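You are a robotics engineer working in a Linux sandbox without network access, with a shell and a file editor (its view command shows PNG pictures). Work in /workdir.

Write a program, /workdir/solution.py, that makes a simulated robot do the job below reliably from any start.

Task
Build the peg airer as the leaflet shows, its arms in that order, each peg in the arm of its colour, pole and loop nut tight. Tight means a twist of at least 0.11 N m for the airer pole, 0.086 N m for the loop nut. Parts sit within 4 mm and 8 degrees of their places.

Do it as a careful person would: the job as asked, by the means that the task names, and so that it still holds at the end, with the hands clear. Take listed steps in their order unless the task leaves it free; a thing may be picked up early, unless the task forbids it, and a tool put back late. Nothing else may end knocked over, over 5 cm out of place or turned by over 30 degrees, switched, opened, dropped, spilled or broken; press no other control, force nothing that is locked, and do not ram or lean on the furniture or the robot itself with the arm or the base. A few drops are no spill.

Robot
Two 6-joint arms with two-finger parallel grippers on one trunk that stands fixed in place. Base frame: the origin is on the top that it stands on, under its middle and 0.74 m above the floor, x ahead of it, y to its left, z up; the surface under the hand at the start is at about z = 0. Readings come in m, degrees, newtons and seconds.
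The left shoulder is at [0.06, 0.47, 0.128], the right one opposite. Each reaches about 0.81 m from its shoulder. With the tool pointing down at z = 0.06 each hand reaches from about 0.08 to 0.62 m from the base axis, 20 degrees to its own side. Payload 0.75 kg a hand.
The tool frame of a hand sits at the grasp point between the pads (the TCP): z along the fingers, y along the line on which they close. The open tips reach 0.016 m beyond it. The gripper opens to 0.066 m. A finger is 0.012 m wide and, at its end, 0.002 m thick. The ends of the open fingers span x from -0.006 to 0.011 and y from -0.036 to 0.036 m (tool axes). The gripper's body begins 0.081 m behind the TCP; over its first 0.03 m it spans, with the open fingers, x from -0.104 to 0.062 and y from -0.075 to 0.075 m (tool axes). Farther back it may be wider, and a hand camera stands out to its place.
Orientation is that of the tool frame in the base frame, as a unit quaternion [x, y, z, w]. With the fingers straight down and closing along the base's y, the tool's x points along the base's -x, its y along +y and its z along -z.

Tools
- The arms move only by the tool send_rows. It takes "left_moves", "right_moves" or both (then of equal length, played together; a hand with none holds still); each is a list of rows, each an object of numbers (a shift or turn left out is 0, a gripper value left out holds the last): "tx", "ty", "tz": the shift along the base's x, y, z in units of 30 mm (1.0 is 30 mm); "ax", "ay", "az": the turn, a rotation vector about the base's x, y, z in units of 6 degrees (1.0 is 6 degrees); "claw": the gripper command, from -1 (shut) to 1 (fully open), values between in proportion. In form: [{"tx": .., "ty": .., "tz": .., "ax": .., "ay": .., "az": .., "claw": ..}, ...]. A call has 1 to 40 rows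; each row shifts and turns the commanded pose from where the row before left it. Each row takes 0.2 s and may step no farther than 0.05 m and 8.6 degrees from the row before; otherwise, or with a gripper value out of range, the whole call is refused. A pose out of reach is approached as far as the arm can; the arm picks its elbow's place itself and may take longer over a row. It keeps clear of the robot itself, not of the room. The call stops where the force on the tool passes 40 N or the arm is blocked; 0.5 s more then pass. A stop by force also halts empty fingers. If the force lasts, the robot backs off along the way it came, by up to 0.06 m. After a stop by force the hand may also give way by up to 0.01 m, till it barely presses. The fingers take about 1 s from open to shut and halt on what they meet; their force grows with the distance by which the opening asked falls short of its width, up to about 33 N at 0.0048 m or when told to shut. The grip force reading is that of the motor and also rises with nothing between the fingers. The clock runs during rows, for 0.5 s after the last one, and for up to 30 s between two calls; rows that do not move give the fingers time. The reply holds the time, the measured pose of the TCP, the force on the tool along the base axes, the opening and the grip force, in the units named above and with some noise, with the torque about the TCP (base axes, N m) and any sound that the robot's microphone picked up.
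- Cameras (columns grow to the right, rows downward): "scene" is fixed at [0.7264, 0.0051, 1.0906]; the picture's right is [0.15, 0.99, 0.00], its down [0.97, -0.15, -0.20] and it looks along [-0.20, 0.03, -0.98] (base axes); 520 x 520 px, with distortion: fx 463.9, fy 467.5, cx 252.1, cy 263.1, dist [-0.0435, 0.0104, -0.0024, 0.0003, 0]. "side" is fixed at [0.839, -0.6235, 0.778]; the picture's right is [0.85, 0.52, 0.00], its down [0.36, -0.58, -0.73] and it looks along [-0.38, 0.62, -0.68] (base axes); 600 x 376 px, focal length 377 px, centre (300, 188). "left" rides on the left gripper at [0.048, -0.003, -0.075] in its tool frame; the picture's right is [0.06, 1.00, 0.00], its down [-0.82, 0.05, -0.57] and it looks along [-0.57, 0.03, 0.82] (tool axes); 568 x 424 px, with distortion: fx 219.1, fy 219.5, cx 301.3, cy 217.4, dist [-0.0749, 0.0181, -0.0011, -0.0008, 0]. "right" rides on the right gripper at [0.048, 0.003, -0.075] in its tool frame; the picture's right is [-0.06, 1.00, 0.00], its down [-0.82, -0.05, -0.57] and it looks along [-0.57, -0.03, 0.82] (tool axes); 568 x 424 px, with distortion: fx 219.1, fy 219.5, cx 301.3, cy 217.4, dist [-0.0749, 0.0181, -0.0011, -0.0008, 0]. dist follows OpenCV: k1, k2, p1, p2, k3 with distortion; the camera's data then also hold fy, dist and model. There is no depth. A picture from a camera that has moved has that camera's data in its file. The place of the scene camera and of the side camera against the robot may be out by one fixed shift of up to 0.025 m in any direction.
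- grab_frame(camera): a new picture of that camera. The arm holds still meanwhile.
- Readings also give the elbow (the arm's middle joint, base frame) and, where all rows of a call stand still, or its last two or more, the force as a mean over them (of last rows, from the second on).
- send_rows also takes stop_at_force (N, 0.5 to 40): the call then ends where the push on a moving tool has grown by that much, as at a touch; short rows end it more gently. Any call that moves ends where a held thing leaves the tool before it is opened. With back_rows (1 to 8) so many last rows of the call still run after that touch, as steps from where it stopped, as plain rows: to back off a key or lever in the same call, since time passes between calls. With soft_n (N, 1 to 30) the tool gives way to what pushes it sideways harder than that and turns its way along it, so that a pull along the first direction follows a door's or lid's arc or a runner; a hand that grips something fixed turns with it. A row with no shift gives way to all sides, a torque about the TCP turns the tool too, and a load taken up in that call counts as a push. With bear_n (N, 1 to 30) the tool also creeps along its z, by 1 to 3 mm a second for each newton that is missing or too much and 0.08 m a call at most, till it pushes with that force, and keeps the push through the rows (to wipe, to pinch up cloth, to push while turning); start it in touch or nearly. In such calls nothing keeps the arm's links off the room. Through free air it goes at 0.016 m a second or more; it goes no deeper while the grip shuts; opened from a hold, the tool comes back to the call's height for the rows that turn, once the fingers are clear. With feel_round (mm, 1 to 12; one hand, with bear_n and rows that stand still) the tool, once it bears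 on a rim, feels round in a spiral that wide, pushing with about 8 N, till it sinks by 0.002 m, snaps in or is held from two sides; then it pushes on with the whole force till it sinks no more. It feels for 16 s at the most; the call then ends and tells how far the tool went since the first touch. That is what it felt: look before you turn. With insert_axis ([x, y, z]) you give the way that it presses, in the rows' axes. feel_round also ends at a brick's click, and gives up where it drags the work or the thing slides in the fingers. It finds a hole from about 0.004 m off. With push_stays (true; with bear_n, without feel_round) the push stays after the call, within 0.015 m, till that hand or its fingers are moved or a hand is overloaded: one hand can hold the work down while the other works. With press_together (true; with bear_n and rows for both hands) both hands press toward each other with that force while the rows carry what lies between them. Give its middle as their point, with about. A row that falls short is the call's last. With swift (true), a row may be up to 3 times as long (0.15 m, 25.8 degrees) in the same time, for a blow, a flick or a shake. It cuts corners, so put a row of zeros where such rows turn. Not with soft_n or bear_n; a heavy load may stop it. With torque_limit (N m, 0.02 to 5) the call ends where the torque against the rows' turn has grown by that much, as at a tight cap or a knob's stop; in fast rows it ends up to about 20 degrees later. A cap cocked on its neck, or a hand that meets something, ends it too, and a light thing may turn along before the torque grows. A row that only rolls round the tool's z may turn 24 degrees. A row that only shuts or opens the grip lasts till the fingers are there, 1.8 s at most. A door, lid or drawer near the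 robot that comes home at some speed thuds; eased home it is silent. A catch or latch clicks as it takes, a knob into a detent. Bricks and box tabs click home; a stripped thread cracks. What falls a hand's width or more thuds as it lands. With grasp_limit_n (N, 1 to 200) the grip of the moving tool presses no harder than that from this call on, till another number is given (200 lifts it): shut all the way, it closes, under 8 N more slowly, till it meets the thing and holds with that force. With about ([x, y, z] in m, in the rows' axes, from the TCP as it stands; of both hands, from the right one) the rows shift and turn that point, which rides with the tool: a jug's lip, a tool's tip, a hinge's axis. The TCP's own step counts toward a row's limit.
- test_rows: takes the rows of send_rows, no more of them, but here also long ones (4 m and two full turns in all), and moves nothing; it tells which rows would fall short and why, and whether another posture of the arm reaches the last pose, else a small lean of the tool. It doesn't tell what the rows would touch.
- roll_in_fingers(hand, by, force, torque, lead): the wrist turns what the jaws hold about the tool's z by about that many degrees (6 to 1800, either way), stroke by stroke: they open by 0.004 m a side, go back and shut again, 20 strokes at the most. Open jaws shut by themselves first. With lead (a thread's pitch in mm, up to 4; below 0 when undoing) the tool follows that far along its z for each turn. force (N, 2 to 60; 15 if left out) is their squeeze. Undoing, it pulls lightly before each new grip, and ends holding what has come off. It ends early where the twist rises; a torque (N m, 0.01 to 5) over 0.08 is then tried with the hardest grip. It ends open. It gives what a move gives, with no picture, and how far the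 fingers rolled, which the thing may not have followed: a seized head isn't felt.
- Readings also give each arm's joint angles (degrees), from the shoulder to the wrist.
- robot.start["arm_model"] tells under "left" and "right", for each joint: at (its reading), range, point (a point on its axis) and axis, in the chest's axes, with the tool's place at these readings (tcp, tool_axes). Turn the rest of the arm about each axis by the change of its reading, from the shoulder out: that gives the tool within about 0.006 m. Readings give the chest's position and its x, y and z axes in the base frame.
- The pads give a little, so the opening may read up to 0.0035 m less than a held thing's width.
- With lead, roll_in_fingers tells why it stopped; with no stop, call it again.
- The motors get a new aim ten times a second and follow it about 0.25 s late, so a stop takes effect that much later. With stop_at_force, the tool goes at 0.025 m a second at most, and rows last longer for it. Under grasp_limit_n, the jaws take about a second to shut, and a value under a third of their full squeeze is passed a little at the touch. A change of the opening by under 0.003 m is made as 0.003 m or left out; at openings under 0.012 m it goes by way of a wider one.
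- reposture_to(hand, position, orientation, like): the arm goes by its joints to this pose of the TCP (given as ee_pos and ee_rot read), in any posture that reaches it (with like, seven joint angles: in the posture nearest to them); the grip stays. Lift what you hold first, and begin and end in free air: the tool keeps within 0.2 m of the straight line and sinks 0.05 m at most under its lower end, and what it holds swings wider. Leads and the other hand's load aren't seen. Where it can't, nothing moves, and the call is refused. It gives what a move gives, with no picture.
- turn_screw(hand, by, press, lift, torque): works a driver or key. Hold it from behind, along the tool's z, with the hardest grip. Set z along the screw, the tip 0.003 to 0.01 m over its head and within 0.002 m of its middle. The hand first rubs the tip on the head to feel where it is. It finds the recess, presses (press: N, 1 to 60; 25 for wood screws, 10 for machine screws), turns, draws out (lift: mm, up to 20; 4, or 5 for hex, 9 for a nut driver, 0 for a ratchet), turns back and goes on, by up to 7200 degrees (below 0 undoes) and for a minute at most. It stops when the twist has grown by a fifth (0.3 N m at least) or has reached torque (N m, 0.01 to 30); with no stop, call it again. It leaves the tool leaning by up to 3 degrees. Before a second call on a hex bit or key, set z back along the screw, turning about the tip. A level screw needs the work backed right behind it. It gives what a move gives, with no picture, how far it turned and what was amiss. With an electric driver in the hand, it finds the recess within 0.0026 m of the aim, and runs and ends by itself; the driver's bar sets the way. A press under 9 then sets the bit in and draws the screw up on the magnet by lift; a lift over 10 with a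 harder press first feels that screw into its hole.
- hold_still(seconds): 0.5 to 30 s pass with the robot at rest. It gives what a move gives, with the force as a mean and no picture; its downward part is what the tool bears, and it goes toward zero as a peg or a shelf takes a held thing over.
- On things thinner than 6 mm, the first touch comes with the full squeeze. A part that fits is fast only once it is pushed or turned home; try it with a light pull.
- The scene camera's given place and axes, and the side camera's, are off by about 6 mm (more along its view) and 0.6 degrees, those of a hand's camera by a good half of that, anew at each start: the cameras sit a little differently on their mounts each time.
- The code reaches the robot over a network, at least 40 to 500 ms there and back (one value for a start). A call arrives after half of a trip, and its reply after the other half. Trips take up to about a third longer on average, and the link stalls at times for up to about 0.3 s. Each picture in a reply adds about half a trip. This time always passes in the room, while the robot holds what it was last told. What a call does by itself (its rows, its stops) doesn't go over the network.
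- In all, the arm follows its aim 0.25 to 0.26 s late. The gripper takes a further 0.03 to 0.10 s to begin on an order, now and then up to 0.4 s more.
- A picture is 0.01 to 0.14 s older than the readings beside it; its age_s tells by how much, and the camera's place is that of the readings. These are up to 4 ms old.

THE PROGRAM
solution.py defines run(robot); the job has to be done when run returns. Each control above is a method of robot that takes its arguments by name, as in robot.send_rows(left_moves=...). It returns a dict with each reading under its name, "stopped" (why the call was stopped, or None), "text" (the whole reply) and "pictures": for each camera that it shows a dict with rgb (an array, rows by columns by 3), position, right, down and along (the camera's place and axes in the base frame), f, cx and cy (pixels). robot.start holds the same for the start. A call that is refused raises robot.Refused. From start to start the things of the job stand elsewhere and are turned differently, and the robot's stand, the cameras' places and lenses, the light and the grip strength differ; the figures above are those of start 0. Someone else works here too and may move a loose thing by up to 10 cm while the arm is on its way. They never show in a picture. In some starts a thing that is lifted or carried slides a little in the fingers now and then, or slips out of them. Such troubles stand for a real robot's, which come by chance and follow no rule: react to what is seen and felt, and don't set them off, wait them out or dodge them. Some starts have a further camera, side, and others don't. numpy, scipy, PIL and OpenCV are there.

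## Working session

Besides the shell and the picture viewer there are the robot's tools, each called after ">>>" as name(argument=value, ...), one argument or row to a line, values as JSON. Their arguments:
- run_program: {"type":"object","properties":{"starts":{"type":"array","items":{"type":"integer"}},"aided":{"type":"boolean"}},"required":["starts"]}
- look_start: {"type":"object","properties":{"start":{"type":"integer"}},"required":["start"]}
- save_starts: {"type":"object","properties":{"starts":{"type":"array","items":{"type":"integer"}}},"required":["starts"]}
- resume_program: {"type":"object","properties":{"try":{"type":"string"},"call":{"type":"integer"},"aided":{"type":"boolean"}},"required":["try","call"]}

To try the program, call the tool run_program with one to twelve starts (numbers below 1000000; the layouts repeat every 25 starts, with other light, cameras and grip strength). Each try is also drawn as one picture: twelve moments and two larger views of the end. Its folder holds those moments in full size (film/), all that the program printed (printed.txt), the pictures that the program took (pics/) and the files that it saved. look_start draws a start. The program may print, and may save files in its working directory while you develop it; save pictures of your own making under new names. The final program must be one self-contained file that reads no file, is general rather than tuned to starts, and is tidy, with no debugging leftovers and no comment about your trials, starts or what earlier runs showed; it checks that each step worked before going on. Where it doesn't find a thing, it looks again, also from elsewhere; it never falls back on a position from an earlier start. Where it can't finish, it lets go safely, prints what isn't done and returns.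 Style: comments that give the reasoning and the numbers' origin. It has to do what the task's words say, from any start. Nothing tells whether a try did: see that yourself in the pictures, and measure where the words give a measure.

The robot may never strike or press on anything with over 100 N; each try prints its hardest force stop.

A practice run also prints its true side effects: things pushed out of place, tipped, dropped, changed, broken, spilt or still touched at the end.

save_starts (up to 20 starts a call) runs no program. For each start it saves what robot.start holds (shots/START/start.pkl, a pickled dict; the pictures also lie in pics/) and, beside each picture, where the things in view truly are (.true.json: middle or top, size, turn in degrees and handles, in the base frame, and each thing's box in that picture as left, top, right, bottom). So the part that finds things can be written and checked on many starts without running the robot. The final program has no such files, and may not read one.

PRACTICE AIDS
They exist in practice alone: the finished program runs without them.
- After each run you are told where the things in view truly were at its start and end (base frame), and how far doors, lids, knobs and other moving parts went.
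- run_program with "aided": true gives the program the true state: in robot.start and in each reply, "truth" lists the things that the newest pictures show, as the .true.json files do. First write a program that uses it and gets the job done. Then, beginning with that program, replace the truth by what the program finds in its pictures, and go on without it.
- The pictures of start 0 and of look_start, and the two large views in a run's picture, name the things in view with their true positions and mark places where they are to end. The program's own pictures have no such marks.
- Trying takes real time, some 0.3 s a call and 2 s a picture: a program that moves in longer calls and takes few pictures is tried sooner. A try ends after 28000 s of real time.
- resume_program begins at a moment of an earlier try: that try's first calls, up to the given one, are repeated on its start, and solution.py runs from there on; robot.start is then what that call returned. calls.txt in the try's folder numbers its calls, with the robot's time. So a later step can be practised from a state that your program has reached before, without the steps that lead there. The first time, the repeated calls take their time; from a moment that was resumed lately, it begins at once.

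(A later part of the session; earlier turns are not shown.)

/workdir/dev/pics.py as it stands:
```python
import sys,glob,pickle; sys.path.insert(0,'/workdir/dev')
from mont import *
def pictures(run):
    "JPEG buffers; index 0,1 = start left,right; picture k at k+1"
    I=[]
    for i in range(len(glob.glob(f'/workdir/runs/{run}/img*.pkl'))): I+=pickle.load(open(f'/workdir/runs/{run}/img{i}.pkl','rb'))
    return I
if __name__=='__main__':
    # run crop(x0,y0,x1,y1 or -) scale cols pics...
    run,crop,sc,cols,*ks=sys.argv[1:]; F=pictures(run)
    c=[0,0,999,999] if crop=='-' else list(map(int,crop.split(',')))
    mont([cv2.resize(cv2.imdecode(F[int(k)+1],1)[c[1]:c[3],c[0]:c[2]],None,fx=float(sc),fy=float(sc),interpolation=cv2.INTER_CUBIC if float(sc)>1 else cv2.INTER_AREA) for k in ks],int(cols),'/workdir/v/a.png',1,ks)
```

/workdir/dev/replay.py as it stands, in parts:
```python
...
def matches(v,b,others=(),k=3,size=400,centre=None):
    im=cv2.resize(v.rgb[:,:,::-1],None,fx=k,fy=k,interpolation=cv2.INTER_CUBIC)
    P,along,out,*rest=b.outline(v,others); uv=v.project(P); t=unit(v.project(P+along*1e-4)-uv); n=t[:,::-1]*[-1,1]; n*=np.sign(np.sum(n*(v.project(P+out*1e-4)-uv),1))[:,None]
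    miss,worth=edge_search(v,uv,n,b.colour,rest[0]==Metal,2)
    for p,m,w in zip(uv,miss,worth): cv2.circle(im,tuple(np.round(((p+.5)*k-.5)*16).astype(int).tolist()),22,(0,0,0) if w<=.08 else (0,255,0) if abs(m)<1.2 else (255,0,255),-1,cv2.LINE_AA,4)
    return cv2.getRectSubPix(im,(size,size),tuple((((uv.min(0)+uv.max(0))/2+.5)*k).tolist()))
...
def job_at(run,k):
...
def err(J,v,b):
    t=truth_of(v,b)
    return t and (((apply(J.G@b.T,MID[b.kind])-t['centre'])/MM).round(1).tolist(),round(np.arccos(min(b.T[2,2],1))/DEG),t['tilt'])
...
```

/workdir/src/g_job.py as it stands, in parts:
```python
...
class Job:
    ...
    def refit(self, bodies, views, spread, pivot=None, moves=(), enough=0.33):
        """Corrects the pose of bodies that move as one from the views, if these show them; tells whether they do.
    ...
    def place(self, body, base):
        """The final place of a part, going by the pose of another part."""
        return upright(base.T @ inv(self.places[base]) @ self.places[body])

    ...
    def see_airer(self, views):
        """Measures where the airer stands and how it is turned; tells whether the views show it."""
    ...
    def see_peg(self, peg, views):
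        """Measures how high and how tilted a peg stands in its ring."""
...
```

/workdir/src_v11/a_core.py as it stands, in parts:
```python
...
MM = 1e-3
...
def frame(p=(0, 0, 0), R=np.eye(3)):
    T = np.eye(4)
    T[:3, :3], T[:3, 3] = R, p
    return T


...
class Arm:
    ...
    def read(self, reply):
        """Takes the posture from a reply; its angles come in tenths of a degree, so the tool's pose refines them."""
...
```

```bash
cd /workdir; cat src/e_find.py; cat /tmp/t42.py; cat /tmp/t39.py
```

```text
# ---------------------------------------------------------------- finding things

CELL = 3 * MM
# How each thing can rest, as laid out and then as fallen (the pole also against the rack): its pose (a tray's floor is
# 4 mm up), the turns about the vertical that are worth trying, and how far it may tilt.
RESTS = {
    'foot': [(frame(), [0], 0)],
    'pole': [(frame(Z * 4 * MM), [0], 0.3), (frame(Z * 13 * MM, ry(90)), range(0, 360, 8), 3),
             (frame(Z * 13 * MM, ry(55)), range(0, 360, 10), 8), (frame(Z * 9 * MM, ry(25)), range(0, 360, 20), 8)],
    'hub': [(frame(Z * 4 * MM), range(0, 72, 9), 0.3)],
    'disc': [(frame(Z * 4 * MM), [0], 0.3)],
    'nut': [(frame(Z * 4 * MM), range(0, 180, 20), 0.3), (frame(Z * 16 * MM, rx(100)), range(0, 360, 15), 8)],
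    'arm': [(frame(Z * 6 * MM), range(0, 360, 6), 0.5), (frame(Z * MM, ry(7.5)), range(0, 360, 6), 4),
            (frame(Z * 9 * MM, ry(-4) @ rx(90)), range(0, 360, 6), 4),
            (frame(Z * 9 * MM, ry(-4) @ rx(-90)), range(0, 360, 6), 4),
            (frame(Z * 34 * MM, rx(180)), range(0, 360, 6), 4)],
    'peg': [(frame(Z * 2 * MM), [0], 0.5), (frame(Z * 8 * MM, ry(85)), range(0, 360, 15), 8),
            (frame(Z * 78 * MM, rx(180)), [0], 0.5)],
    'parts tray': [(frame(), range(-90, 90, 5), 0), (frame(), range(90, 270, 5), 0)],
    'arm tray': [(frame(), range(-90, 90, 5), 0)],
}


def layers(body, views, others, ground):
    """A function of height: how much of the body's colour the views agree on, over each ground cell.

    Only at a thing's true height do views from different places agree. The leaflet's drawings and known things of the
    same colour are masked out, and views from over 0.4 m away count for little.
    """
    images = []
    for view in views:
        clear = np.float32(view.clear)
        for other in others:
            if other is not body and (other.colour == body.colour or other.kind == 'leaflet'):
                C = apply(inv(view.T) @ other.T, other.points)
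                C = C[C[:, 2] > 0.03]
                if len(C) > 2:
                    hull = cv2.convexHull(np.int32(view.pixels(C)))
                    cv2.polylines(cv2.fillConvexPoly(clear, hull, 0), [hull], True, 0, 5)
        images.append(np.dstack([likeness(body.colour, view.balanced(view.smooth)) * clear, clear]))

    @functools.cache
    def layer(height):
        total = np.full(ground.shape[:2] + (2,), [0, 0.15])
        for view, image in zip(views, images):
            C = apply(inv(view.T), ground + Z * height)
            total += sample(image, view.pixels(C)) * ((C[..., 2] > 0.03) / (1 + (norm(C) / 0.4) ** 6))[..., None]
        return np.float32(total[..., 0] / total[..., 1])
    return layer


def grown(cells):
    """Each level of cells, widened by three cells all round."""
    return np.array([cv2.dilate(level, cv2.getStructuringElement(cv2.MORPH_ELLIPSE, (7, 7))) for level in cells])


def slices(body, pose):
    """Level slices through a resting body as matched filters: positive in it, negative in a band round it."""
    extent = apply(pose, np.concatenate([solid.edges(X + Z)[0] for solid in body.drawn]))
    n = int(norm(extent[:, :2]).max() / CELL) + 5
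    heights = np.arange(2 * MM, extent[:, 2].max(), 7 * MM)
    z, x, y = np.meshgrid(heights, *[np.arange(-n, n + 1) * CELL] * 2, indexing='ij')
    P = apply(inv(pose), np.stack([x, y, z], -1))
    inside = np.zeros(z.shape, np.float32)
    for solid in body.drawn:
        inside[solid.distance(P) < 0] = not isinstance(solid, Pocket)
    band = grown(inside) * (1 - np.maximum.accumulate(inside))
    inside *= grown(band)
    return [(h, level) for h, level in zip(heights, inside / inside.sum() - 0.8 * band / band.sum()) if level.any()], n


def find(body, views, others, low, high):
    """Looks for the body between two corners of the table and gives it the best pose; tells whether it is found.

    For each way of resting, the three best matches by colour are fitted by their outline in the nearest views.
    """
    x, y = np.meshgrid(np.arange(low[0], high[0], CELL), np.arange(low[1], high[1], CELL), indexing='ij')
    ground = np.dstack([x, y, 0 * x])
    layer = layers(body, views, others, ground)
    top, found = 0.08, [(0, 0, 0, body.T)]

    def try_out(pose, tilt, score):
        body.T = pose
        near = sorted((view for view in views if len(body.outline(view, others)[0]) > 12),
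                      key=lambda view: norm(view.T[:3, 3] - pose[:3, 3]))[:7]
        support, _ = fit([body], near, (8, 8, 3 if tilt else 0, tilt, tilt, 8), others)
        if tilt > 1:
            support, _ = fit([body], near, (8,) * 6, others, frame(apply(body.T, body.points.mean(0))))
        sunk = apply(body.T, body.points)[:, 2].min() < -5 * MM
        # Glare and labels are white, too, so white parts need the best outline, above all where they may tilt.
        needed = 0.6 + 0.1 * (tilt > 1) if body.colour == 'white' else 0.35 if score > 0.4 else 0.5
        if not sunk and support > needed:
            found.append((support + 0.6 * score - 0.1 * bool(fallen), support, score, body.T))
        DBG.append((round(float(score), 2), round(float(support), 2)))

    for fallen, (pose, turns, tilt) in enumerate(RESTS[body.kind]):
        filters, n = slices(body, pose)
        turners = [cv2.getRotationMatrix2D((n, n), turn, 1) for turn in turns]
        scores = np.array([sum(cv2.filter2D(layer(h), -1, cv2.warpAffine(level, M, level.shape),
                                            borderType=cv2.BORDER_REPLICATE) for h, level in filters) for M in turners])
        top = max(top, scores.max())
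        for _ in range(3):
            k, i, j = np.unravel_index(scores.argmax(), scores.shape)
            if scores[k, i, j] >= 0.6 * top:
                try_out(frame(ground[i, j], rz(turns[k])) @ pose, tilt, scores[k, i, j])
                scores[:, norm(ground - ground[i, j]) < 0.02] = -1
        _, support, score, best = max(found, key=first)
        if support > 0.78 and not fallen:
            break
    if support and fallen and body.kind == 'arm':
        # By its colour alone a bar is much the same on its other sides, and end for end.
        middle = frame(np.array([68, 0, 25]) * MM)
        for flip, roll in itertools.product((0, 180), range(0, 360, 90)):
            try_out(best @ middle @ frame(R=rz(flip) @ rx(roll)) @ inv(middle), 4, score)
    _, support, _, body.T = max(found, key=first)
    return support > 0


def read_leaflet(points, views):
    """The leaflet as a body, and the bars' colours in its figure from above, anticlockwise; None if it isn't seen.

    The sheet leans at 60 degrees in front of the trunk, and its plane is the one that the features there lie in.
    """
    normal, offset = main_plane(points[(abs(points - [0.2, 0, 0.16]) < [0.2, 0.35, 0.13]).all(1)], 60)
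    across = unit(np.cross(Z, normal))
    sheet = frame(X * offset / normal[0], np.c_[across, np.cross(normal, across), normal])
    # Flatten its lowest 110 mm, at a pixel a millimetre and with the paper made white, from the three sharpest views.
    x, y = np.meshgrid(np.arange(-350, 351), np.arange(110))
    pages, sharpness = [], []
    for view in views:
        C = apply(inv(view.T) @ sheet, np.dstack([x, y, 0 * x]) * MM)
        uv = view.pixels(C)
        seen = view.shows(uv) & (C[..., 2] > 0)
        page = np.float32(np.log(view.colours(uv) + 5))
        pages.append(page - cv2.blur(cv2.dilate(cv2.blur(page, (5, 5)), np.ones((41, 41))), (21, 21)))
        sharpness.append(seen * (view.T[:3, 3] @ normal - offset) / norm(C) ** 2)
    page = np.median(np.take_along_axis(np.array(pages), np.argsort(sharpness, 0)[-3:, ..., None], 0), 0)
    # The figure is a star: a dark disc of 16 mm radius, with five spokes from 20 to 38 mm out.
    x, y = np.meshgrid(*[np.arange(-39, 40)] * 2)
    out, turn = np.hypot(x, y), np.arctan2(y, x) / DEG + 90
    spokes = (abs(wrap(turn, 72)) * DEG * out < 3) & (abs(out - 29) < 9)
    match = cv2.matchTemplate(np.float32(-page.mean(2)), np.float32(spokes * 0.6 + (out < 16)), cv2.TM_CCOEFF_NORMED)
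    _, score, _, (i, j) = cv2.minMaxLoc(match)
    inks = [page[j:j + 79, i:i + 79][spokes & (abs(wrap(turn - 72 * k)) < 36)].mean(0) for k in range(5)]
    # The five inks average out to about grey, so taking their mean off removes any cast that is left.
    hues = np.array([bearing([r - g, g - b]) for r, g, b in inks - np.mean(inks, 0)])
    order = min(itertools.permutations(COLOURS), key=lambda order: norm(wrap(hues - [HUES[c][0] for c in order])))
    note('leaflet', score, j, hues, order)
    if score < 0.6:
        return None, None
    # The star is printed 133 mm to the right of the sheet's middle.
    return Body('leaflet', 'paper', sheet @ frame(X * (i + 39 - 350 - 133) * MM)), order
exec(open('/workdir/dev/replay.py').read())
note=note_fit=lambda *a:0
I=[]
for run,ks in (('050_start601',(122,123)),('050_start600',(95,142)),('048_start551',(121,)),('050_start607',(94,)),('048_start539',(88,)),('050_start603',(118,))):
    for k in ks:
        J,v=job_at(run,k); a=v.arm; b=a.load; b.T=a.tool(v.q)@a.gripped
        im=matches(v,b,J.scene.things,k=3,size=340); cv2.putText(im,f'{run[9:]} {k}',(5,20),0,.6,(0,0,255),2); I.append(im)
cv2.imwrite('v/a.png',np.vstack([np.hstack(I[:4]),np.hstack(I[4:])]))
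exec(open('/workdir/dev/replay.py').read())
note=note_fit=lambda *a:0
def sil(v,b):
    m=np.zeros(v.clear.shape,np.uint8)
    for s in b.drawn:
        C=apply(inv(v.T)@b.T,s.edges(X+Z)[0]); C=C[C[:,2]>.02]
        if len(C)>2: cv2.fillConvexPoly(m,cv2.convexHull(np.int32(np.round(v.pixels(C)))),1)
    return m
def one(run):
    S=snaps(run); out=[]; n=0
    for k,s in enumerate(S,1):
        if s['by'][0]!='see_load' or not s['load'].endswith('peg'): n=0; continue
        n+=1
        J,v=job_at(run,k); a=v.arm; b=a.load; tool=a.tool(v.q); pads=tool@frame(PAD); T0=tool@a.gripped; t=truth_of(v,b)
        if not t: continue
        c=apply(inv(pads)@inv(J.G),t['centre']); c0=apply(inv(pads)@T0,MID['peg']); true=wrap(bearing(c[[2,0]])-bearing(c0[[2,0]]))
        L=(likeness(b.colour,v.balanced(v.smooth))-.5)*v.clear; o=cv2.dilate(sil(v,J.mates[b]),np.ones((5,5))); L=np.where(o,np.minimum(L,0),L)
        R=[]
        for sw in range(-72,73,12):
            b.T=swings(pads,ry,[sw])[0]@T0
            sup,cnt=fit([b],[v],(2,.7,2,1,4,1),J.scene.things,pads,(14,8,5,3,2)); x=untwist(inv(pads)@b.T@inv(T0)@pads)
            R.append((sw,x[4]/DEG,sup,cnt,np.sum(L*sil(v,b)),x[0]/MM,x[2]/MM,np.arccos(min(b.T[2,2],1))/DEG))
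        out.append(dict(run=run,k=k,n=n,colour=b.colour,true=true,tilt=t['tilt'],lean=bearing(c0[[2,0]]),R=np.array(R),by=s['by'][1],ring=norm(b.T[:2,3]-J.mates[b].T[:2,3])<.2))
    return out
O=sum(pmap(one,[r for r in full_runs() if r[:3] in ('048','050')]),[]); pickle.dump(O,open('/tmp/sw.pkl','wb')); print(len(O))
```

```bash
cd /workdir; cat dev/replay.py; cat dev/hooks.py | head -150; ls runs | tail -30
```

```text
exec(open('/workdir/dev/off.py').read())
from pics import pictures
def trace(run):
    "per call: dict(n,name,q,aim,T(nominal),rows,reply)"
    f,R=pickle.load(open(f'runs/{run}/rec.pkl','rb'))[:2]
    A={n:Arm(None,n,f) for n in ('left','right')}; C={n:a.nominal(a.q) for n,a in A.items()}; out=[None]
    for n,k,r in R:
        name=k.get('hand') or k.get('camera') or ('left' if 'left_moves' in k else 'right'); a=A[name]; rows=k.get(name+'_moves',[])
        if n=='reposture_to': C[name]=frame(k['position'],Rotation.from_quat(k['orientation']).as_matrix())
        for w in rows:
            g=lambda *s:np.array([w.get(x,0) for x in s]); C[name]=frame(C[name][:3,3]+g('tx','ty','tz')*.03,Rotation.from_rotvec(g('ax','ay','az')*6*DEG).as_matrix()@C[name][:3,:3])
        if n!='grab_frame': a.read(r)
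        out.append(dict(n=n,name=name,q=a.q,aim=a.joints(C[name],.6058),T=a.nominal(a.q),rows=rows,r=r,w=a.width))
    return out
def show(O,i,j):
    for k in range(i,j+1):
        o=O[k]
        if o['n']=='grab_frame': print(k,'pic'); continue
        print(k,f"{o['r']['clock']:.1f}",len(o['rows']),((o['T']-O[j]['T'])[:3,3]/MM).round(1),'dq',(o['q']-O[j]['q']).round(2)[:5],'aim-q',None if o['aim'] is None else (o['aim']-o['q']).round(2)[:5],round(o['w']/MM,1))
    print('q',O[j]['q'].round())
def views_of(run):
    "all views of a recorded run (index = picture number), with truth in the robot's calibrated frame"
    f,R=pickle.load(open(f'runs/{run}/rec.pkl','rb'))[:2]; F=pictures(run); rd=lambda b:cv2.imdecode(b,1)[:,:,::-1]
    A={n:Arm(None,n,f) for n in ('left','right')}
    for i,n in enumerate(A): View(A[n],dict(f['pictures'][n],rgb=rd(F[i])))
    V=[None]
    for c,(n,k,r) in enumerate(R):
        name=k.get('hand') or k.get('camera') or ('left' if 'left_moves' in k else 'right')
        if n=='grab_frame':
            v=View(A[name],dict(r['pictures'][name],rgb=rd(F[len(V)+1]))); v.truth={t['name']:t for t in r.get('truth',())}; v.call=c+1; v.k=len(V); V.append(v)
        else: A[name].read(r)
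    for a,c in zip(A.values(),pickle.load(open(f'runs/{run}/snap.pkl','rb'))[-1]['cal']): a.cal=c
    for v in V[1:]: v.place()
    return V
MID={'parts tray':(0,0,.037),'arm tray':(0,0,.012),'arm':(.068,0,.016),'peg':(0,0,.038),'foot':(0,0,.016),'hub':(0,0,.0185),'disc':(0,0,.006),'nut':(0,0,.025),'pole':(0,0,.076)}
def true_body(t,G):
    k=t['name'].split()[-1]; c={'foot':'slate','disc':'slate','hub':'white','nut':'white','pole':'white'}.get(k,t['name'].split()[0])
    if k in MID: return Body(k,c,G@frame(t['centre'],rz(t['yaw']-18*(k=='hub')))@frame(-np.array(MID[k])))
def truth_frame(run,V):
    cf=f'cache/{run}.G'
    if not os.path.exists(cf):
        T={}; [T.update(v.truth) for v in V[1:25]]; P=[];Q=[]
        for n in ('airer foot','airer hub','red airer arm','blue airer arm','loop nut'):
            b=true_body(T[n],np.eye(4)); c=b.T[:2,3]; find(b,V[1:25],[],c-.04,c+.04); P.append(T[n]['centre']); Q.append(apply(b.T,MID[b.kind]))
        pickle.dump(rigid(np.array(P),np.array(Q)),open(cf,'wb'))
    return pickle.load(open(cf,'rb'))
def full_runs(): return sorted(d[5:-8] for d in glob.glob('runs/0[3-9]*/rec.pkl'))
def matches(v,b,others=(),k=3,size=400,centre=None):
    im=cv2.resize(v.rgb[:,:,::-1],None,fx=k,fy=k,interpolation=cv2.INTER_CUBIC)
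    P,along,out,*rest=b.outline(v,others); uv=v.project(P); t=unit(v.project(P+along*1e-4)-uv); n=t[:,::-1]*[-1,1]; n*=np.sign(np.sum(n*(v.project(P+out*1e-4)-uv),1))[:,None]
    miss,worth=edge_search(v,uv,n,b.colour,rest[0]==Metal,2)
    for p,m,w in zip(uv,miss,worth): cv2.circle(im,tuple(np.round(((p+.5)*k-.5)*16).astype(int).tolist()),22,(0,0,0) if w<=.08 else (0,255,0) if abs(m)<1.2 else (255,0,255),-1,cv2.LINE_AA,4)
    return cv2.getRectSubPix(im,(size,size),tuple((((uv.min(0)+uv.max(0))/2+.5)*k).tolist()))
def history(run,*names):
    f,R=pickle.load(open(f'runs/{run}/rec.pkl','rb'))[:2]; p=0; last={}
    for c,(n,k,r) in enumerate(R):
        if n!='grab_frame': continue
        p+=1
        for t in r.get('truth',()):
            if any(x in t['name'] for x in names):
                s=np.r_[t['centre'],t['tilt']/2000]; o=last.get(t['name'])
                if o is None or abs(s-o[0]).max()>.0025: print('p',None if o is None else o[1],p,'c',c+1,t['name'],t['centre'],t['yaw'],t['tilt'])
                last[t['name']]=s,p
_RUNS={}
def job_at(run,k):
    "the Job as it was when picture k was taken, and that view"
    if run not in _RUNS: _RUNS.clear(); _RUNS[run]=views_of(run),pickle.load(open(f'runs/{run}/snap.pkl','rb')),pickle.load(open(f'runs/{run}/rec.pkl','rb'))[0]
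    V,S,f=_RUNS[run]; s=S[k-1]; v=V[k]
    class R: start=f
    J=Job(R); B={str(b):b for b in [J.foot,J.disc,J.hub,J.pole,J.nut,*J.trays,*J.bars,*J.pegs,Body('leaflet','paper')]}
    J.places.update({p:frame(R=rz(72*i))@frame([o,0,h]) for P,o,h in ((J.bars,POCKET,.116),(J.pegs,POCKET+RING,.0835)) for i,p in enumerate(P)})
    for kind,c,T in s['things']: b=B[f'{c} {kind}']; b.T=T; J.scene.things.append(b)
    J.built=[B[n] for n in s['built']]; J.loose={B[n] for n in s['loose']}; J.leaflet=B['paper leaflet']
    if 'places' in s: J.places={B[n]:T for n,T in s['places'].items()}
    J.arms=[J.left,J.right]=sorted({w.arm for w in V[1:25]},key=lambda a:a.name); a=v.arm; a.q=v.q; a.width=v.width; a.load=B.get(s['load']); a.gripped=a.held=s['gripped']
    if a.load: a.grip=GRIPS[a.load.kind][0]
    J.look=lambda arm:v; J.B=B; J.by=s['by']; J.G=s['G']; J.V=V
    return J,v
def truth_of(v,b): return next((t for n,t in v.truth.items() if n.endswith(b.kind) and (b.colour not in COLOURS or b.colour in n)),None)
def err(J,v,b):
    t=truth_of(v,b)
    return t and (((apply(J.G@b.T,MID[b.kind])-t['centre'])/MM).round(1).tolist(),round(np.arccos(min(b.T[2,2],1))/DEG),t['tilt'])
def snaps(run): return pickle.load(open(f'runs/{run}/snap.pkl','rb'))
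spy=lambda *a:0
def both(v,B,others,c,k=2.5,size=330):
    im=cv2.resize(v.rgb[:,:,::-1],None,fx=k,fy=k,interpolation=cv2.INTER_CUBIC)
    for b,col in zip(B,((0,0,0),(255,255,255))):
        for p in v.project(b.outline(v,others)[0]): cv2.circle(im,tuple(np.round(((p+.5)*k-.5)*16).astype(int).tolist()),22,col,-1,cv2.LINE_AA,4)
    return cv2.getRectSubPix(im,(size,size),tuple(((v.project(c)+.5)*k).tolist()))
def relight(v,k,cast=(1,1,1),blur=0):
    lin=(v.rgb/255.)**2.2
    if blur: lin=cv2.GaussianBlur(lin,(0,0),blur)
    v.rgb=np.uint8(np.clip(lin*k*np.array(cast),0,1)**(1/2.2)*255+.5)
    dark=v.rgb[(v.clear==0)&(v.rgb.max(2)<110)&(v.rgb.max(2)>20)].mean(0)
    v.gain=np.float32((dark.mean()*np.array([1.04,1,.98])/dark)**.85); v.smooth=cv2.GaussianBlur(v.rgb,(0,0),.6)

import pickle, traceback, time
np.set_printoptions(precision=4, suppress=True, linewidth=400)
DBG=[]; LOG=[]; REC=[]; ST={'clock':0,'truth':{},'G':np.eye(4),'pic':0}
def note(*a):
    s=' '.join(' '.join(str(np.round(x,1 if isinstance(x,np.ndarray) and abs(x).max()>1 else 2) if isinstance(x,(np.ndarray,float)) else x).split()) for x in a)
    LOG.append(f"{ST['clock']:.0f} c{len(REC)} p{ST['pic']} {s}")
TR=[]
def trace(*a): TR.append(np.round(np.r_[a]/MM,1).tolist())
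def traced():
    s=f"{len(TR)} {[t[2] for t in TR[::2]]} {TR[-1:]}"; TR.clear(); return s
def note_fit(bodies,support,fits,pivot,poses,before):
    P = frame(before[0][:3, 3]) if pivot is None else pivot
    note('  refit', 'airer' if len(bodies) > 2 else bodies[0], float(support), [round(f[0]) for f in fits] if len(fits) > 1 else '', fits[0][2] - 5, untwist(inv(P) @ poses[0] @ inv(before[0]) @ P) / np.repeat([MM, DEG], 3))
MID={'arm':(.068,0,.016),'peg':(0,0,.038),'foot':(0,0,.016),'hub':(0,0,.0185),'disc':(0,0,.006),'nut':(0,0,.025),'pole':(0,0,.076),'parts tray':(0,0,.037),'arm tray':(0,0,.012)}
def true_of(b): return next((t for n,t in ST['truth'].items() if n.endswith(b.kind) and (b.colour not in COLOURS or b.colour in n)),None)
def spy(tag,b):
    if tag=='survey':
        B=[t for t in b.scene.things if t.kind in MID and 'tray' not in t.kind and true_of(t)]
        if B:
            P=np.array([apply(t.T,MID[t.kind]) for t in B])[:,:2]; Q=np.array([true_of(t)['centre'] for t in B])[:,:2]
            ok=norm(P-Q-np.median(P-Q,0))<.02; note('survey wrong',[(str(t),(t.T[:3,3]/MM).round().tolist(),round(t.T[2,2],2),true_of(t)['centre']) for t,o in zip(B,ok) if not o]); P,Q=P[ok],Q[ok]
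            p,q=P.mean(0),Q.mean(0); R=rz(np.angle(np.sum(((Q-q)@[1,1j])*np.conj((P-p)@[1,1j])))/DEG); ST['G']=frame(np.r_[q,0]-R@np.r_[p,0],R)
        return
    t=true_of(b)
    if t and t['pic']==ST['pic']: LOG[-1]+=f" | err {((apply(ST['G']@b.T,MID[b.kind])-t['centre'])/MM).round(1).tolist()} tilt {np.arccos(min(b.T[2,2],1))/DEG:.0f}/{t['tilt']}"
def peek(J,pair):
    if 'truth' in J.robot.start:
        out=[]
        for n,p in zip(('right','left'),pair):
            J.robot.grab_frame(camera=n); SNAP.append(dict(SNAP[-1],by=('peek','')))
            out+=[(t['centre'][2],t['tilt']) if t and t['pic']==ST['pic'] else None for t in (true_of(p),true_of(J.bars[J.pegs.index(p)]))]
        note('    true',*out,true_of(J.foot)['tilt'])
IMG=[]; SNAP=[]
def jpg(rgb): return cv2.imencode('.jpg',np.ascontiguousarray(rgb[:,:,::-1]),[cv2.IMWRITE_JPEG_QUALITY,96,cv2.IMWRITE_JPEG_SAMPLING_FACTOR,cv2.IMWRITE_JPEG_SAMPLING_FACTOR_444])[1]
plain_look=Job.look
def look(J,arm):
    import sys
    v=plain_look(J,arm); f=sys._getframe(1)
    SNAP.append(dict(by=(f.f_code.co_name,f.f_back.f_code.co_name),things=[(t.kind,t.colour,t.T) for t in J.scene.things],built=[str(b) for b in J.built],loose=[str(b) for b in J.loose],load=arm.load and str(arm.load),gripped=arm.gripped,places={str(b):T for b,T in J.places.items()},cal=[a.cal for a in J.arms],G=ST['G']))
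    return v
Job.look=look
class Recorder:
    def __init__(s,robot): s.r=robot; s.start=robot.start; s.Refused=robot.Refused; s.first=s.strip(robot.start)
    def strip(s,r): return {**r,'pictures':{c:{k:v for k,v in p.items() if k!='rgb'} for c,p in r.get('pictures',{}).items()}}
    def __getattr__(s,n):
        def f(**k):
            t0=time.time(); slip=n=='send_rows' and ST.get('slip') and len(list(k.values())[0])>6
            if slip:
                (key,rows),=k.items(); m=int(RNG.integers(1,min(len(rows),13))); ST['slip']=False; note('INJECT slip',m)
                k={key:rows[:m-1]+[dict(rows[m-1],claw=ST['open']),rows[m],{'tx':0.},{'tx':0.},{'claw':-1.}]}
            if n=='send_rows' and ST.get('lift') and len(list(k.values())[0])>6:
                (key,rows),=k.items(); ST['lift']=False; slip=True; note('INJECT lift')
                k={key:[dict(rows[0],claw=-.15),*rows[1:4],{'tx':0.},{'claw':-1.},*rows[4:6]]}
            r=getattr(s.r,n)(**k)
            if slip: r['stopped']='injected'
            r=r; r['wall']=(t0,time.time(),time.process_time()); REC.append((n,k,s.strip(r))); ST['clock']=r.get('clock',ST['clock'])
            if n=='grab_frame':
                ST['pic']+=1; IMG.append(jpg(r['pictures'][k['camera']]['rgb']))
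                for t in r.get('truth',()): ST['truth'][t['name']]=dict(t,pic=ST['pic'])
            for key in r:
                if 'sound' in key or 'heard' in key: note('SOUND',r[key])
            if ST['clock']>LIMIT: raise RuntimeError('time limit')
            return r
        return f
LIMIT=2400; DROPS={}; MODES={}; RNG=np.random.default_rng()
plain_carry=Job.carry
def carry(J,arm,goal,rise):
    todo=DROPS.get(arm.load.kind)
    if todo and todo.pop(0):
        if max(abs(J.arms[arm is J.left].q-PARK)[:3])>25: J.move(J.arms[arm is J.left],PARK,False)
        ST['slip']=True; ST['open']=float(min(1,2*(arm.width+.008)/OPEN-1))
    return plain_carry(J,arm,goal,rise)
Job.carry=carry
plain_withdraw=Job.withdraw
def withdraw(J,arm):
    if arm.load and DROPS.pop('lift '+arm.load.kind,0): ST['lift']=True
    return plain_withdraw(J,arm)
Job.withdraw=withdraw
def scatter(J):
    DROPS.update(pole=[1],hub=[1],disc=[1],nut=[1],arm=[1]*5,peg=[1]*5); J.stand_airer(frame(J.scene.canopy.T[:3,3],rz(265))); foot=J.foot.T
    for b in [J.pole,J.hub,J.nut,J.disc,*J.pegs[:2],*J.bars[:4]]:
        arm=J.right if b.kind=='arm' else J.left; goal=foot@J.places[J.bars[0] if b.kind=='arm' else b]; rise=SEATS[b.kind].clear+HOVER
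        try:
            plan=cheapest(J.scene.picks(arm,b,GRIPS[b.kind][0]),J.scene.mounts(arm,b,goal,rise)[0][1])
            if plan[0]<np.inf and J.take(arm,b,plan[1]): J.withdraw(arm); J.carry(arm,goal,rise); arm.load=None; arm.jaws(OPEN)
        except Trouble as t: note('TROUBLE',t); J.back_off(arm)
    note('SCATTERED')
    for arm in J.arms[::-1]:
        for q in SURVEY*[-arm.sign,1,1,-arm.sign,1,-arm.sign]:
            try: J.move(arm,q); J.look(arm)
            except Trouble: pass
    raise RuntimeError('scattered')
plain_run=run
def run(robot):
    rec=Recorder(robot); feet=[tuple(t['centre'][:2]) for t in robot.start.get('truth',()) if t['name']=='airer foot']
    mode=MODES.get(feet[0] if feet else None,MODES.get('else'))
    if mode=='scatter': Job.clear_spot=scatter
    elif mode: DROPS.update(mode)
    try: plain_run(rec)
    except Exception: note(traceback.format_exc()); print(traceback.format_exc()[-300:])
    open('log.txt','w').write('\n'.join(LOG)+'\n'); pickle.dump((rec.first,REC),open('rec.pkl','wb'))
    IMG[:0]=[jpg(robot.start['pictures'][n]['rgb']) for n in ('left','right')]; pickle.dump(SNAP,open('snap.pkl','wb'))
    for i in range(0,len(IMG),120): pickle.dump(IMG[i:i+120],open(f'img{i//120}.pkl','wb'))
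    print([l.split(' ',3)[3] for l in LOG if 'TROUBLE' in l][:4])
044_start422
044_start423
048_start2
048_start32
048_start418
048_start503
048_start508
048_start511
048_start520
048_start523
048_start539
048_start543
048_start551
048_start9
049_start109
049_start117
049_start418
049_start508
050_start600
050_start601
050_start602
050_start603
050_start604
050_start605
050_start606
050_start607
050_start608
050_start609
050_start610
050_start611
```

```bash
cd /workdir; for s in 603 601 609; do echo "== $s"; grep -n -B9 -A5 TROUBLE runs/050_start$s/log.txt | cut -c1-210; done
```

```text
== 603
371-1330 c837 p112 height [-1.4 -2.8 9.5] True
372-1337 c842 p113 votes -2 3.98 3.0
373-1337 c842 p113 refit airer 0.72 [30, 22] 52 [ 1.2 -1.4 0. 0. 0. -0.2] | err [0.2, -2.4, -0.1] tilt 0/0
374-1337 c842 p113 refit pink arm 0.7 [21, 15, 17] 38 [ 0.26 0.35 0.36 -0.05 -0.43 -0.16] | err [0.2, -2.0, 0.3] tilt 0/0
375-1337 c842 p113 refit blue peg 0.81  49 [-0.29 -0.25 0.07 0.77 -0.16 -0. ] | err [0.4, -1.2, -0.5] tilt 1/1
376-1337 c842 p113 mount pink peg
377-1337 c842 p113 direct pink peg 5.71 48 (0.008, False) 1 False
378-1346 c844 p114 refit pink peg 0.88  37 [-1.2 0.9 0. 0. 0. 0. ] | err [0.1, -0.7, -0.3] tilt 0/0
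379-1353 c849 p114 settle 3 [ 0.2 1. -1.4]
380:1354 c850 p114 TROUBLE the fingers missed the pink peg
381-1359 c853 p114 mount pink peg
382-1359 c853 p114 direct pink peg 6.0 48 (0.008, False) 1 False
383-1367 c856 p115 refit pink peg 0.85  41 [-0.9 -1.2 0.1 -0. -0. 0.1] | err [0.2, -1.8, -0.2] tilt 0/0
384-1374 c861 p115 settle 3 [ 0.7 -0.5 -1.7]
385-1375 c862 p115 STOP stopped in row 1 (left hand): the held thing left the tool; the commanded pose is now the measured one 
386:1377 c864 p115 TROUBLE the left arm was stopped
387-1382 c867 p115 mount pink peg
388-1382 c867 p115 direct pink peg 6.16 48 (0.008, False) 1 False
389-1391 c870 p116 refit pink peg 0.86  37 [ 1.5 -0. 0. 0. -0. -0. ] | err [0.7, -0.9, -0.2] tilt 0/0
390-1397 c874 p116 settle 2 [ 0.1 -0.3 -1.3]
391-1398 c875 p116 grip pink peg 24.3
== 601
204-884 c500 p82 grip pink arm 10.6
205-896 c505 p83 refit pink arm 0.74 [25, 11, 15] 41 [-0.66 -0.15 -0.08 -0.05 0.22 0.06] | err [0.4, -0.5, -0.1] tilt 0/0
206-896 c505 p83 refit white hub 0.75  43 [-0.9 -1.2 -0. -0. 0. -1. ] | err [0.1, -0.3, -0.6] tilt 0/1
207-898 c507 p84 refit pink arm 0.6 [19, 13, 18] 42 [-0.77 -0.23 0.14 -0.1 0.11 0.02] | err [-0.6, -1.4, -0.3] tilt 0/0
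208-898 c507 p84 refit white hub 0.73  92 [-0.9 -1.3 -0. -0. 0. -1. ] | err [0.1, -0.3, -0.6] tilt 0/1
209-903 c511 p84 settle 4 [-0.1 1.4 -2.6]
210-911 c520 p84 seat 9 [2.4, -1.1, -9.4, -12.9, -14.8] [[-0.1, -0.2, -14.8, 0.0]] floor -17.0
211-912 c522 p85 refit pink arm 0.63 [17, 12, 17] 41 [-0.1 -0.4 -0.9 -0.3 6.8 0.2] | err [-0.6, 0.1, -5.1] tilt 5/2
212-912 c522 p85 height [0.5 2.3 6.3] True
213:912 c522 p85 TROUBLE the pink arm did not go in
214-915 c524 p85 mount pink arm
215:915 c524 p85 TROUBLE the pink arm cannot be placed as it is held
216-935 c526 p86 refit pink arm 0.69 [22, 5, -2] 40 [-0.72 0.07 -0.33 0.11 -0.95 -0.12] | err [0.2, -0.5, 1.4] tilt 1/1
217-940 c530 p86 seat 3 [-976.0, -977.8] [[-0.4, -0.1, -977.8, 0.0]] floor -977.34
218-946 c534 p86 mount pink arm
219-946 c534 p86 direct pink arm 10.37 -26 (0.008, False) 4 False
220-950 c537 p87 refit pink arm 0.69  103 [-0.16 -0.22 0.11 0.01 -0.07 -0.16] | err [0.8, -0.1, -0.7] tilt 8/8
--
512-1727 c1043 p143 refit airer 0.85  313 [-0.26 -0.89 0. 0. 0. 0.03] | err [-0.7, -2.0, -0.1] tilt 0/0
513-1727 c1043 p143 refit green arm 0.63 [30, 17, 25, 24, 10] 65 [ 1.4 -0.8 -0.4 -0. -0. -0.6] | err [-1.0, 0.9, -0.5] tilt 0/0
514-1727 c1043 p143 refit green peg 0.7 [34, 26, 24, -12, -8, -10, -18, -14, -11, 13, -8] 62 [ 0.1 0.1 2.9 -1.4 -0.4 -0. ] | err [0.3, -1.2, 1.0] tilt 1/4
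515-1738 c1048 p143 settle 3 [ 0.02 -0.18 -0.4 ]
516-1743 c1050 p144 votes 0 37.0 37.0
517-1743 c1050 p144 refit airer 0.9  304 [-0.5 1. 0. 0. 0. 0.1] | err [-1.0, -1.0, -0.1] tilt 0/0
518-1743 c1050 p144 refit pink arm 0.83  58 [-0.32 0.46 -0.13 0.04 -0.08 0.34] | err [-0.8, -0.7, -0.3] tilt 0/0
519-1743 c1050 p144 refit pink peg 0.71 [20, 10, 17, -17, -13, -16, -14, 13, 22, -13, -20] 59 [ -9. -5.9 16.5 25.3 2.9 -132.5] | err [-4.0, -3.4, 16.9] tilt 20/0
520-1756 c1058 p144 settle 6 [ 1.1 -0.8 -1.9]
521:1757 c1059 p144 TROUBLE the fingers missed the pink peg
522-1765 c1065 p144 press pink peg green peg [inf 6.8 inf 3.1] [25, 25]
523-1774 c1069 p145 votes -2 36.41 36.0
524-1774 c1069 p145 refit airer 0.85  308 [ 0.45 -0.67 0. 0. 0. -0.16] | err [-0.8, -1.6, -0.1] tilt 0/0
525-1774 c1069 p145 refit green arm 0.74 [36, 17, 23, 25, 7] 63 [ 1. -0.3 -0.4 -0.1 -0. -0.3] | err [-0.8, 0.8, -0.5] tilt 0/0
526-1774 c1069 p145 refit green peg 0.78 [39, 31, 28, -12, -9, -9, -15, -13, -13, 12, -13] 63 [-0. 0.1 2.9 -2.4 -0.4 -0. ] | err [0.1, -1.0, 0.9] tilt 2/4
== 609
469-1458 c894 p130 refit airer 0.74 [167, 127] 305 [-1.1 -0.2 0. 0. 0. -0.1] | err [-1.0, -1.3, -0.1] tilt 0/0
470-1458 c894 p130 refit green arm 0.7 [36, 19, 25, 23, 1] 66 [ 2.2 -1.3 -0.3 -0. 0. -1.1] | err [0.2, 0.8, -0.3] tilt 0/0
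471-1458 c894 p130 refit green peg 0.83  55 [ 0.1 0. 3. 1.6 -0.5 0. ] | err [0.9, -0.3, 1.1] tilt 2/3
472-1465 c897 p130 settle 1 [-0.81 0.43 0.02]
473-1469 c899 p131 votes 0 33.97 33.97
474-1469 c899 p131 refit airer 0.73 [167, 125] 312 [-0.8 2.1 0. 0. 0. 1.5] | err [0.4, 0.4, -0.1] tilt 0/0
475-1469 c899 p131 refit pink arm 0.85  62 [ 0.7 1.1 0.1 0. -0. 1.1] | err [0.2, -0.4, 0.0] tilt 0/0
476-1469 c899 p131 refit pink peg 0.71 [19, 12, 12, -22, -6, -3, -6, -5, 20, -11, -9] 55 [ -8.2 -6.2 17.3 23.5 4.6 -132.9] | err [-3.1, -4.4, 17.7] tilt 19/0
477-1478 c903 p131 settle 2 [0.22 0.48 0.98]
478:1479 c904 p131 TROUBLE the fingers missed the pink peg
479-1488 c910 p131 press pink peg green peg [inf 6.3 inf 5.2] [25, 25]
480-1496 c914 p132 votes 0 34.0 34.0
481-1496 c914 p132 refit airer 0.78 [180, 139] 306 [ 0.5 -2.3 0. 0. 0. -1.6] | err [-1.5, -1.5, -0.1] tilt 0/0
482-1496 c914 p132 refit green arm 0.74 [39, 19, 25, 26, 7] 67 [ 2.1 -1.6 -0.4 -0. 0. -1.2] | err [0.3, 0.6, -0.4] tilt 0/0
483-1496 c914 p132 refit green peg 0.76 [38, 30, 26, -14, -20, -14, 6, 6, -14, -11, -9] 63 [-0. -0.2 3.1 1.7 0.2 0. ] | err [0.7, -0.5, 1.2] tilt 2/3
```

```bash
cd /workdir; for s in 610 611; do echo "== $s"; grep -n -B7 -A2 TROUBLE runs/050_start$s/log.txt | cut -c1-190; done; sed -n 391,410p runs/050_start603/log.txt | cut -c1-190
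```

```text
== 610
101-477 c264 p51 refit white hub 0.89  76 [-1.1 -1.3 -0. -0. -0. -2.3] | err [0.7, -1.7, -0.6] tilt 0/1
102-479 c266 p52 refit yellow arm 0.56 [21, 14, 24] 48 [-1.2 0.3 0.2 -0.4 12.4 0.6] | err [0.0, 0.9, -11.7] tilt 12/1
103-479 c266 p52 refit white hub 0.92  154 [-1.1 -1.3 -0.1 -0. -0. -2.3] | err [0.7, -1.7, -0.6] tilt 0/1
104-482 c268 p52 settle 1 [-0.1 -0.7 -2.2]
105-505 c290 p52 seat 22 [1.5, 1.2, 0.5, 0.6, 0.8, 0.8, 1.2, 1.3, 0.7, 1.7, 1.2] [[-2.9, -4.8, 2.0, 6.0]] floor -17.0
106-506 c292 p53 refit yellow arm 0.54 [28, 22, 9] 76 [ 0.7 -0.7 0. -0. -1.8 -0.1] | err [-0.3, -1.8, -8.7] tilt 2/11
107-506 c292 p53 height [-3.6 -4.5 20. ] True
108:506 c292 p53 TROUBLE the yellow arm did not go in
109-509 c294 p53 mount yellow arm
110-512 c296 p54 refit yellow arm 0.48 [23, 7, 3] 77 [ 1. -0.2 0.3 -0. -2.5 0.2] | err [0.3, -1.1, -8.5] tilt 0/9
111-512 c296 p54 refit white hub 0.91  77 [-1.6 0.2 -0. -0. -0. -4. ] | err [0.6, -1.7, -0.7] tilt 0/1
112-514 c298 p55 refit yellow arm 0.48 [23, 10, 3] 76 [ 0.29 -0.65 0.23 0.06 -0.99 -0.15] | err [-0.3, -1.5, -9.7] tilt 2/9
113-514 c298 p55 refit white hub 0.91  164 [-1.8 0.4 -0.1 -0. -0. -4.2] | err [0.5, -1.6, -0.7] tilt 0/1
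114-517 c300 p55 settle 1 [-0.7 0. -1.4]
115-542 c324 p55 seat 24 [3.5, 0.7, 0.2, 0.1, 0.1, 0.7, 0.6, 0.4, 1.2, 0.9, 0.2, 1.0] [[2.2, 0.5, 0.5, 6.0]] floor -17.0
116-542 c326 p56 refit yellow arm 0.46 [20, 8, 8] 73 [ 0.6 -0.5 -0.1 0.3 -2. -0.7] | err [0.7, -0.9, -7.9] tilt 1/10
117-542 c326 p56 height [ 1.2 -0.1 19. ] True
118:542 c326 p56 TROUBLE the yellow arm did not go in
119-564 c330 p57 refit yellow arm 0.81 [20, 24, 2] 54 [ 0. -0. -0.4 0.1 -10.3 -0.4] | err [1.2, 0.3, 0.3] tilt 1/2
120-570 c335 p57 seat 4 [-974.1, -976.9] [[-0.6, -0.3, -977.0, 0.0]] floor -976.35
--
129-601 c353 p60 refit white hub 0.88  71 [ 0.49 0.19 -0.02 -0.01 -0. 0.92] | err [0.7, -1.3, -0.7] tilt 0/1
130-603 c355 p61 refit yellow arm 0.65 [15, 8, 25] 43 [-2.9 0. -0.6 -0.1 10.6 0.2] | err [0.6, 1.1, -9.5] tilt 9/1
131-603 c355 p61 refit white hub 0.9  144 [ 0.5 0.1 -0. -0. -0. 1. ] | err [0.6, -1.4, -0.7] tilt 0/1
132-605 c356 p61 settle 0 [-0.17 -0.24 -0.74]
133-628 c379 p61 seat 23 [1.6, -0.4, -0.5, -0.7, -0.8, -0.6, -0.3, -0.8, -0.2, -0.2, -0.8, -0.1] [[-1.6, -2.3, -0.1, 6.0]] floor -17.0
134-629 c381 p62 refit yellow arm 0.55 [21, 12, 10] 55 [ 0.4 0.1 -0.3 0.1 -1.5 -0.2] | err [1.0, -0.8, -7.7] tilt 2/9
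135-629 c381 p62 height [-2.4 -4.2 18.5] True
136:629 c381 p62 TROUBLE the yellow arm did not go in
137-632 c383 p62 mount yellow arm
138-636 c385 p63 refit yellow arm 0.59 [22, 7, 10] 53 [ 0.3 0.3 -0.3 0.2 -1.7 -0.2] | err [1.5, -0.4, -7.3] tilt 0/6
== 611
35-201 c93 p33 refit blue peg 0.86  262 [-0.72 -0.54 -0.07 0.01 -0.02 -0. ] | err [-1.0, -1.3, -0.4] tilt 0/0
36-201 c93 p33 drag [-67.9 117.6 0. ]
37-201 c93 p33 plan right 3.12 24 294
38-209 c95 p34 refit slate foot 0.92  57 [ 0.54 0.74 -0.76 -0.11 0.05 -0.01] | err [0.5, 0.2, -0.8] tilt 0/0
39-213 c97 p34 settle 0 [-0.2 0.7 1.6]
40-214 c98 p34 grip slate foot 7.0
41-222 c101 p34 STOP stopped in row 5 (right hand): the held thing left the tool; the commanded pose is now the measured one 
42:224 c104 p34 TROUBLE the slate foot left the fingers
43-228 c107 p34 SEARCH slate foot | err [0.8, -0.2, 0.0] tilt 0/0
44-252 c117 p38 refit grey arm tray 0.81  370 [-1.6 -1.6 0.3 -0.3 -0.1 -0. ] | err [0.9, -1.7, 0.2] tilt 0/0
1398 c875 p116 grip pink peg 24.3
1407 c879 p117 refit pink peg 0.71 [32, 23, 24] 57 [-0. -0. -1. 0.4 1.9 -0.5] | err [-1.6, -0.3, 1.1] tilt 3/1
1407 c879 p117 refit pink arm 0.73 [17, -6, -4, 15, -10] 28 [ 0.2 1. 0.1 -0. -0. -0. ] | err [1.2, -2.6, -0.1] tilt 0/0
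1412 c882 p118 refit pink peg 0.72 [14, 23, 0] 50 [ -0.4 -0. -1.1 1.1 -13.7 -0.9] | err [-0.7, -0.4, 0.2] tilt 18/21
1412 c882 p118 refit pink arm 0.52 [25, -16, -5, -17, -16] 72 [ 0.3 1. -0.1 -0. -0. -0.2] | err [-4.5, 13.3, 4.8] tilt 0/8
1426 c893 p118 settle 10 [2. 1.3 1.3]
1434 c903 p118 seat 10 [6.5, 0.2, -3.7, -5.5, -10.5] [[-0.3, -0.0, -11.0, 0.0]] floor -3.5
1435 c905 p119 refit pink peg 0.68 [24, 13, 9] 45 [ 0.1 0.3 -0.2 -0.1 2. 0.1] | err [0.1, -1.6, -0.3] tilt 4/4
1435 c905 p119 refit pink arm 0.57 [16, -13, 2, -1, -6] 37 [ 1.1 -0.8 -1.3 0. -0.1 0.8] | err [1.8, -2.8, -0.6] tilt 0/0
1435 c905 p119 height [0.1 0.9 4.6] True
1443 c910 p120 votes -4 4.0 2.0
1443 c910 p120 refit airer 0.18 [-1, -9] 29 [-0.2 1.5 0. 0. 0. -0.4] | err [2.2, -1.4, -0.1] tilt 0/0
1443 c910 p120 refit red peg 0.44 [-11, -21, 4] 53 [ 2.3 9.1 -0.5 -3. -0.9 2.9] | err [4.4, -2.0, -1.1] tilt 3/2
1443 c910 p120 refit pink peg 0.82  40 [-0.4 0.5 -4.1 -0.6 -0.7 -0. ] | err [-0.5, -0.9, 2.3] tilt 1/4
1443 c910 p120 press red peg green peg [3.9 4.2 3.7 7.1] [45, 25]
1450 c912 p121 votes 4 36.97 25.24
1450 c912 p121 refit airer 0.76 [201, 151] 353 [-7.3 0.3 0. 0. 0. 4.6] | err [2.2, -1.1, -0.1] tilt 0/0
1450 c912 p121 refit green arm 0.79 [41, 27, 32, 30, 28] 65 [ 0.18 -0.09 0.04 0.02 -0.01 -0.17] | err [-0.5, 0.8, -0.1] tilt 0/0
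1450 c912 p121 refit green peg 0.72 [24, 20, 25, -16, -13, -16, 1, 4, -16, -10, -6] 68 [ 0.4 0.4 11.7 -0.2 0.6 -0. ] | err [0.3, -0.9, 1.1] tilt 1/3
1458 c914 p121 settle 0 [0.1 1. 1.1]
```

```bash
cd /workdir; cat > /tmp/t43.py <<'E'
exec(open('/workdir/dev/replay.py').read())
note=note_fit=lambda *a:0
I=[]
for run,ks in (('050_start601',(144,146)),('050_start609',(131,133))):
    for k in ks:
        J,v=job_at(run,k); b=J.B['pink peg']; J.see_airer([v]); J.see_peg(b,[v]); print(err(J,v,b))
        im=matches(v,b,J.scene.things,k=3,size=340); cv2.putText(im,f'{run[9:]} {k}',(5,20),0,.6,(0,0,255),2); I.append(im)
        b.T=J.place(b,J.mates[b]); ring=b.T@frame(55*MM*Z); J.refit([b],[v],(0.4,0.4,3,4,4,0),ring,[frame(Z*up*MM) for up in (5,11)]); print(err(J,v,b))
        I.append(matches(v,b,J.scene.things,k=3,size=340))
cv2.imwrite('v/a.png',np.vstack([np.hstack(I[:4]),np.hstack(I[4:])]))
E
python3 /tmp/t43.py
```

```text
([-4.0, -3.4, 17.1], 20, 0)
([-0.0, 0.6, 1.0], 2, 0)
([0.3, 0.1, 1.3], 2, 0)
([0.3, 0.1, 1.3], 2, 0)
([-1.1, -0.6, 1.1], 2, 0)
([-1.1, -0.6, 1.1], 2, 0)
([-0.1, 0.2, 0.6], 0, 0)
([-0.1, 0.2, 0.6], 0, 0)
```

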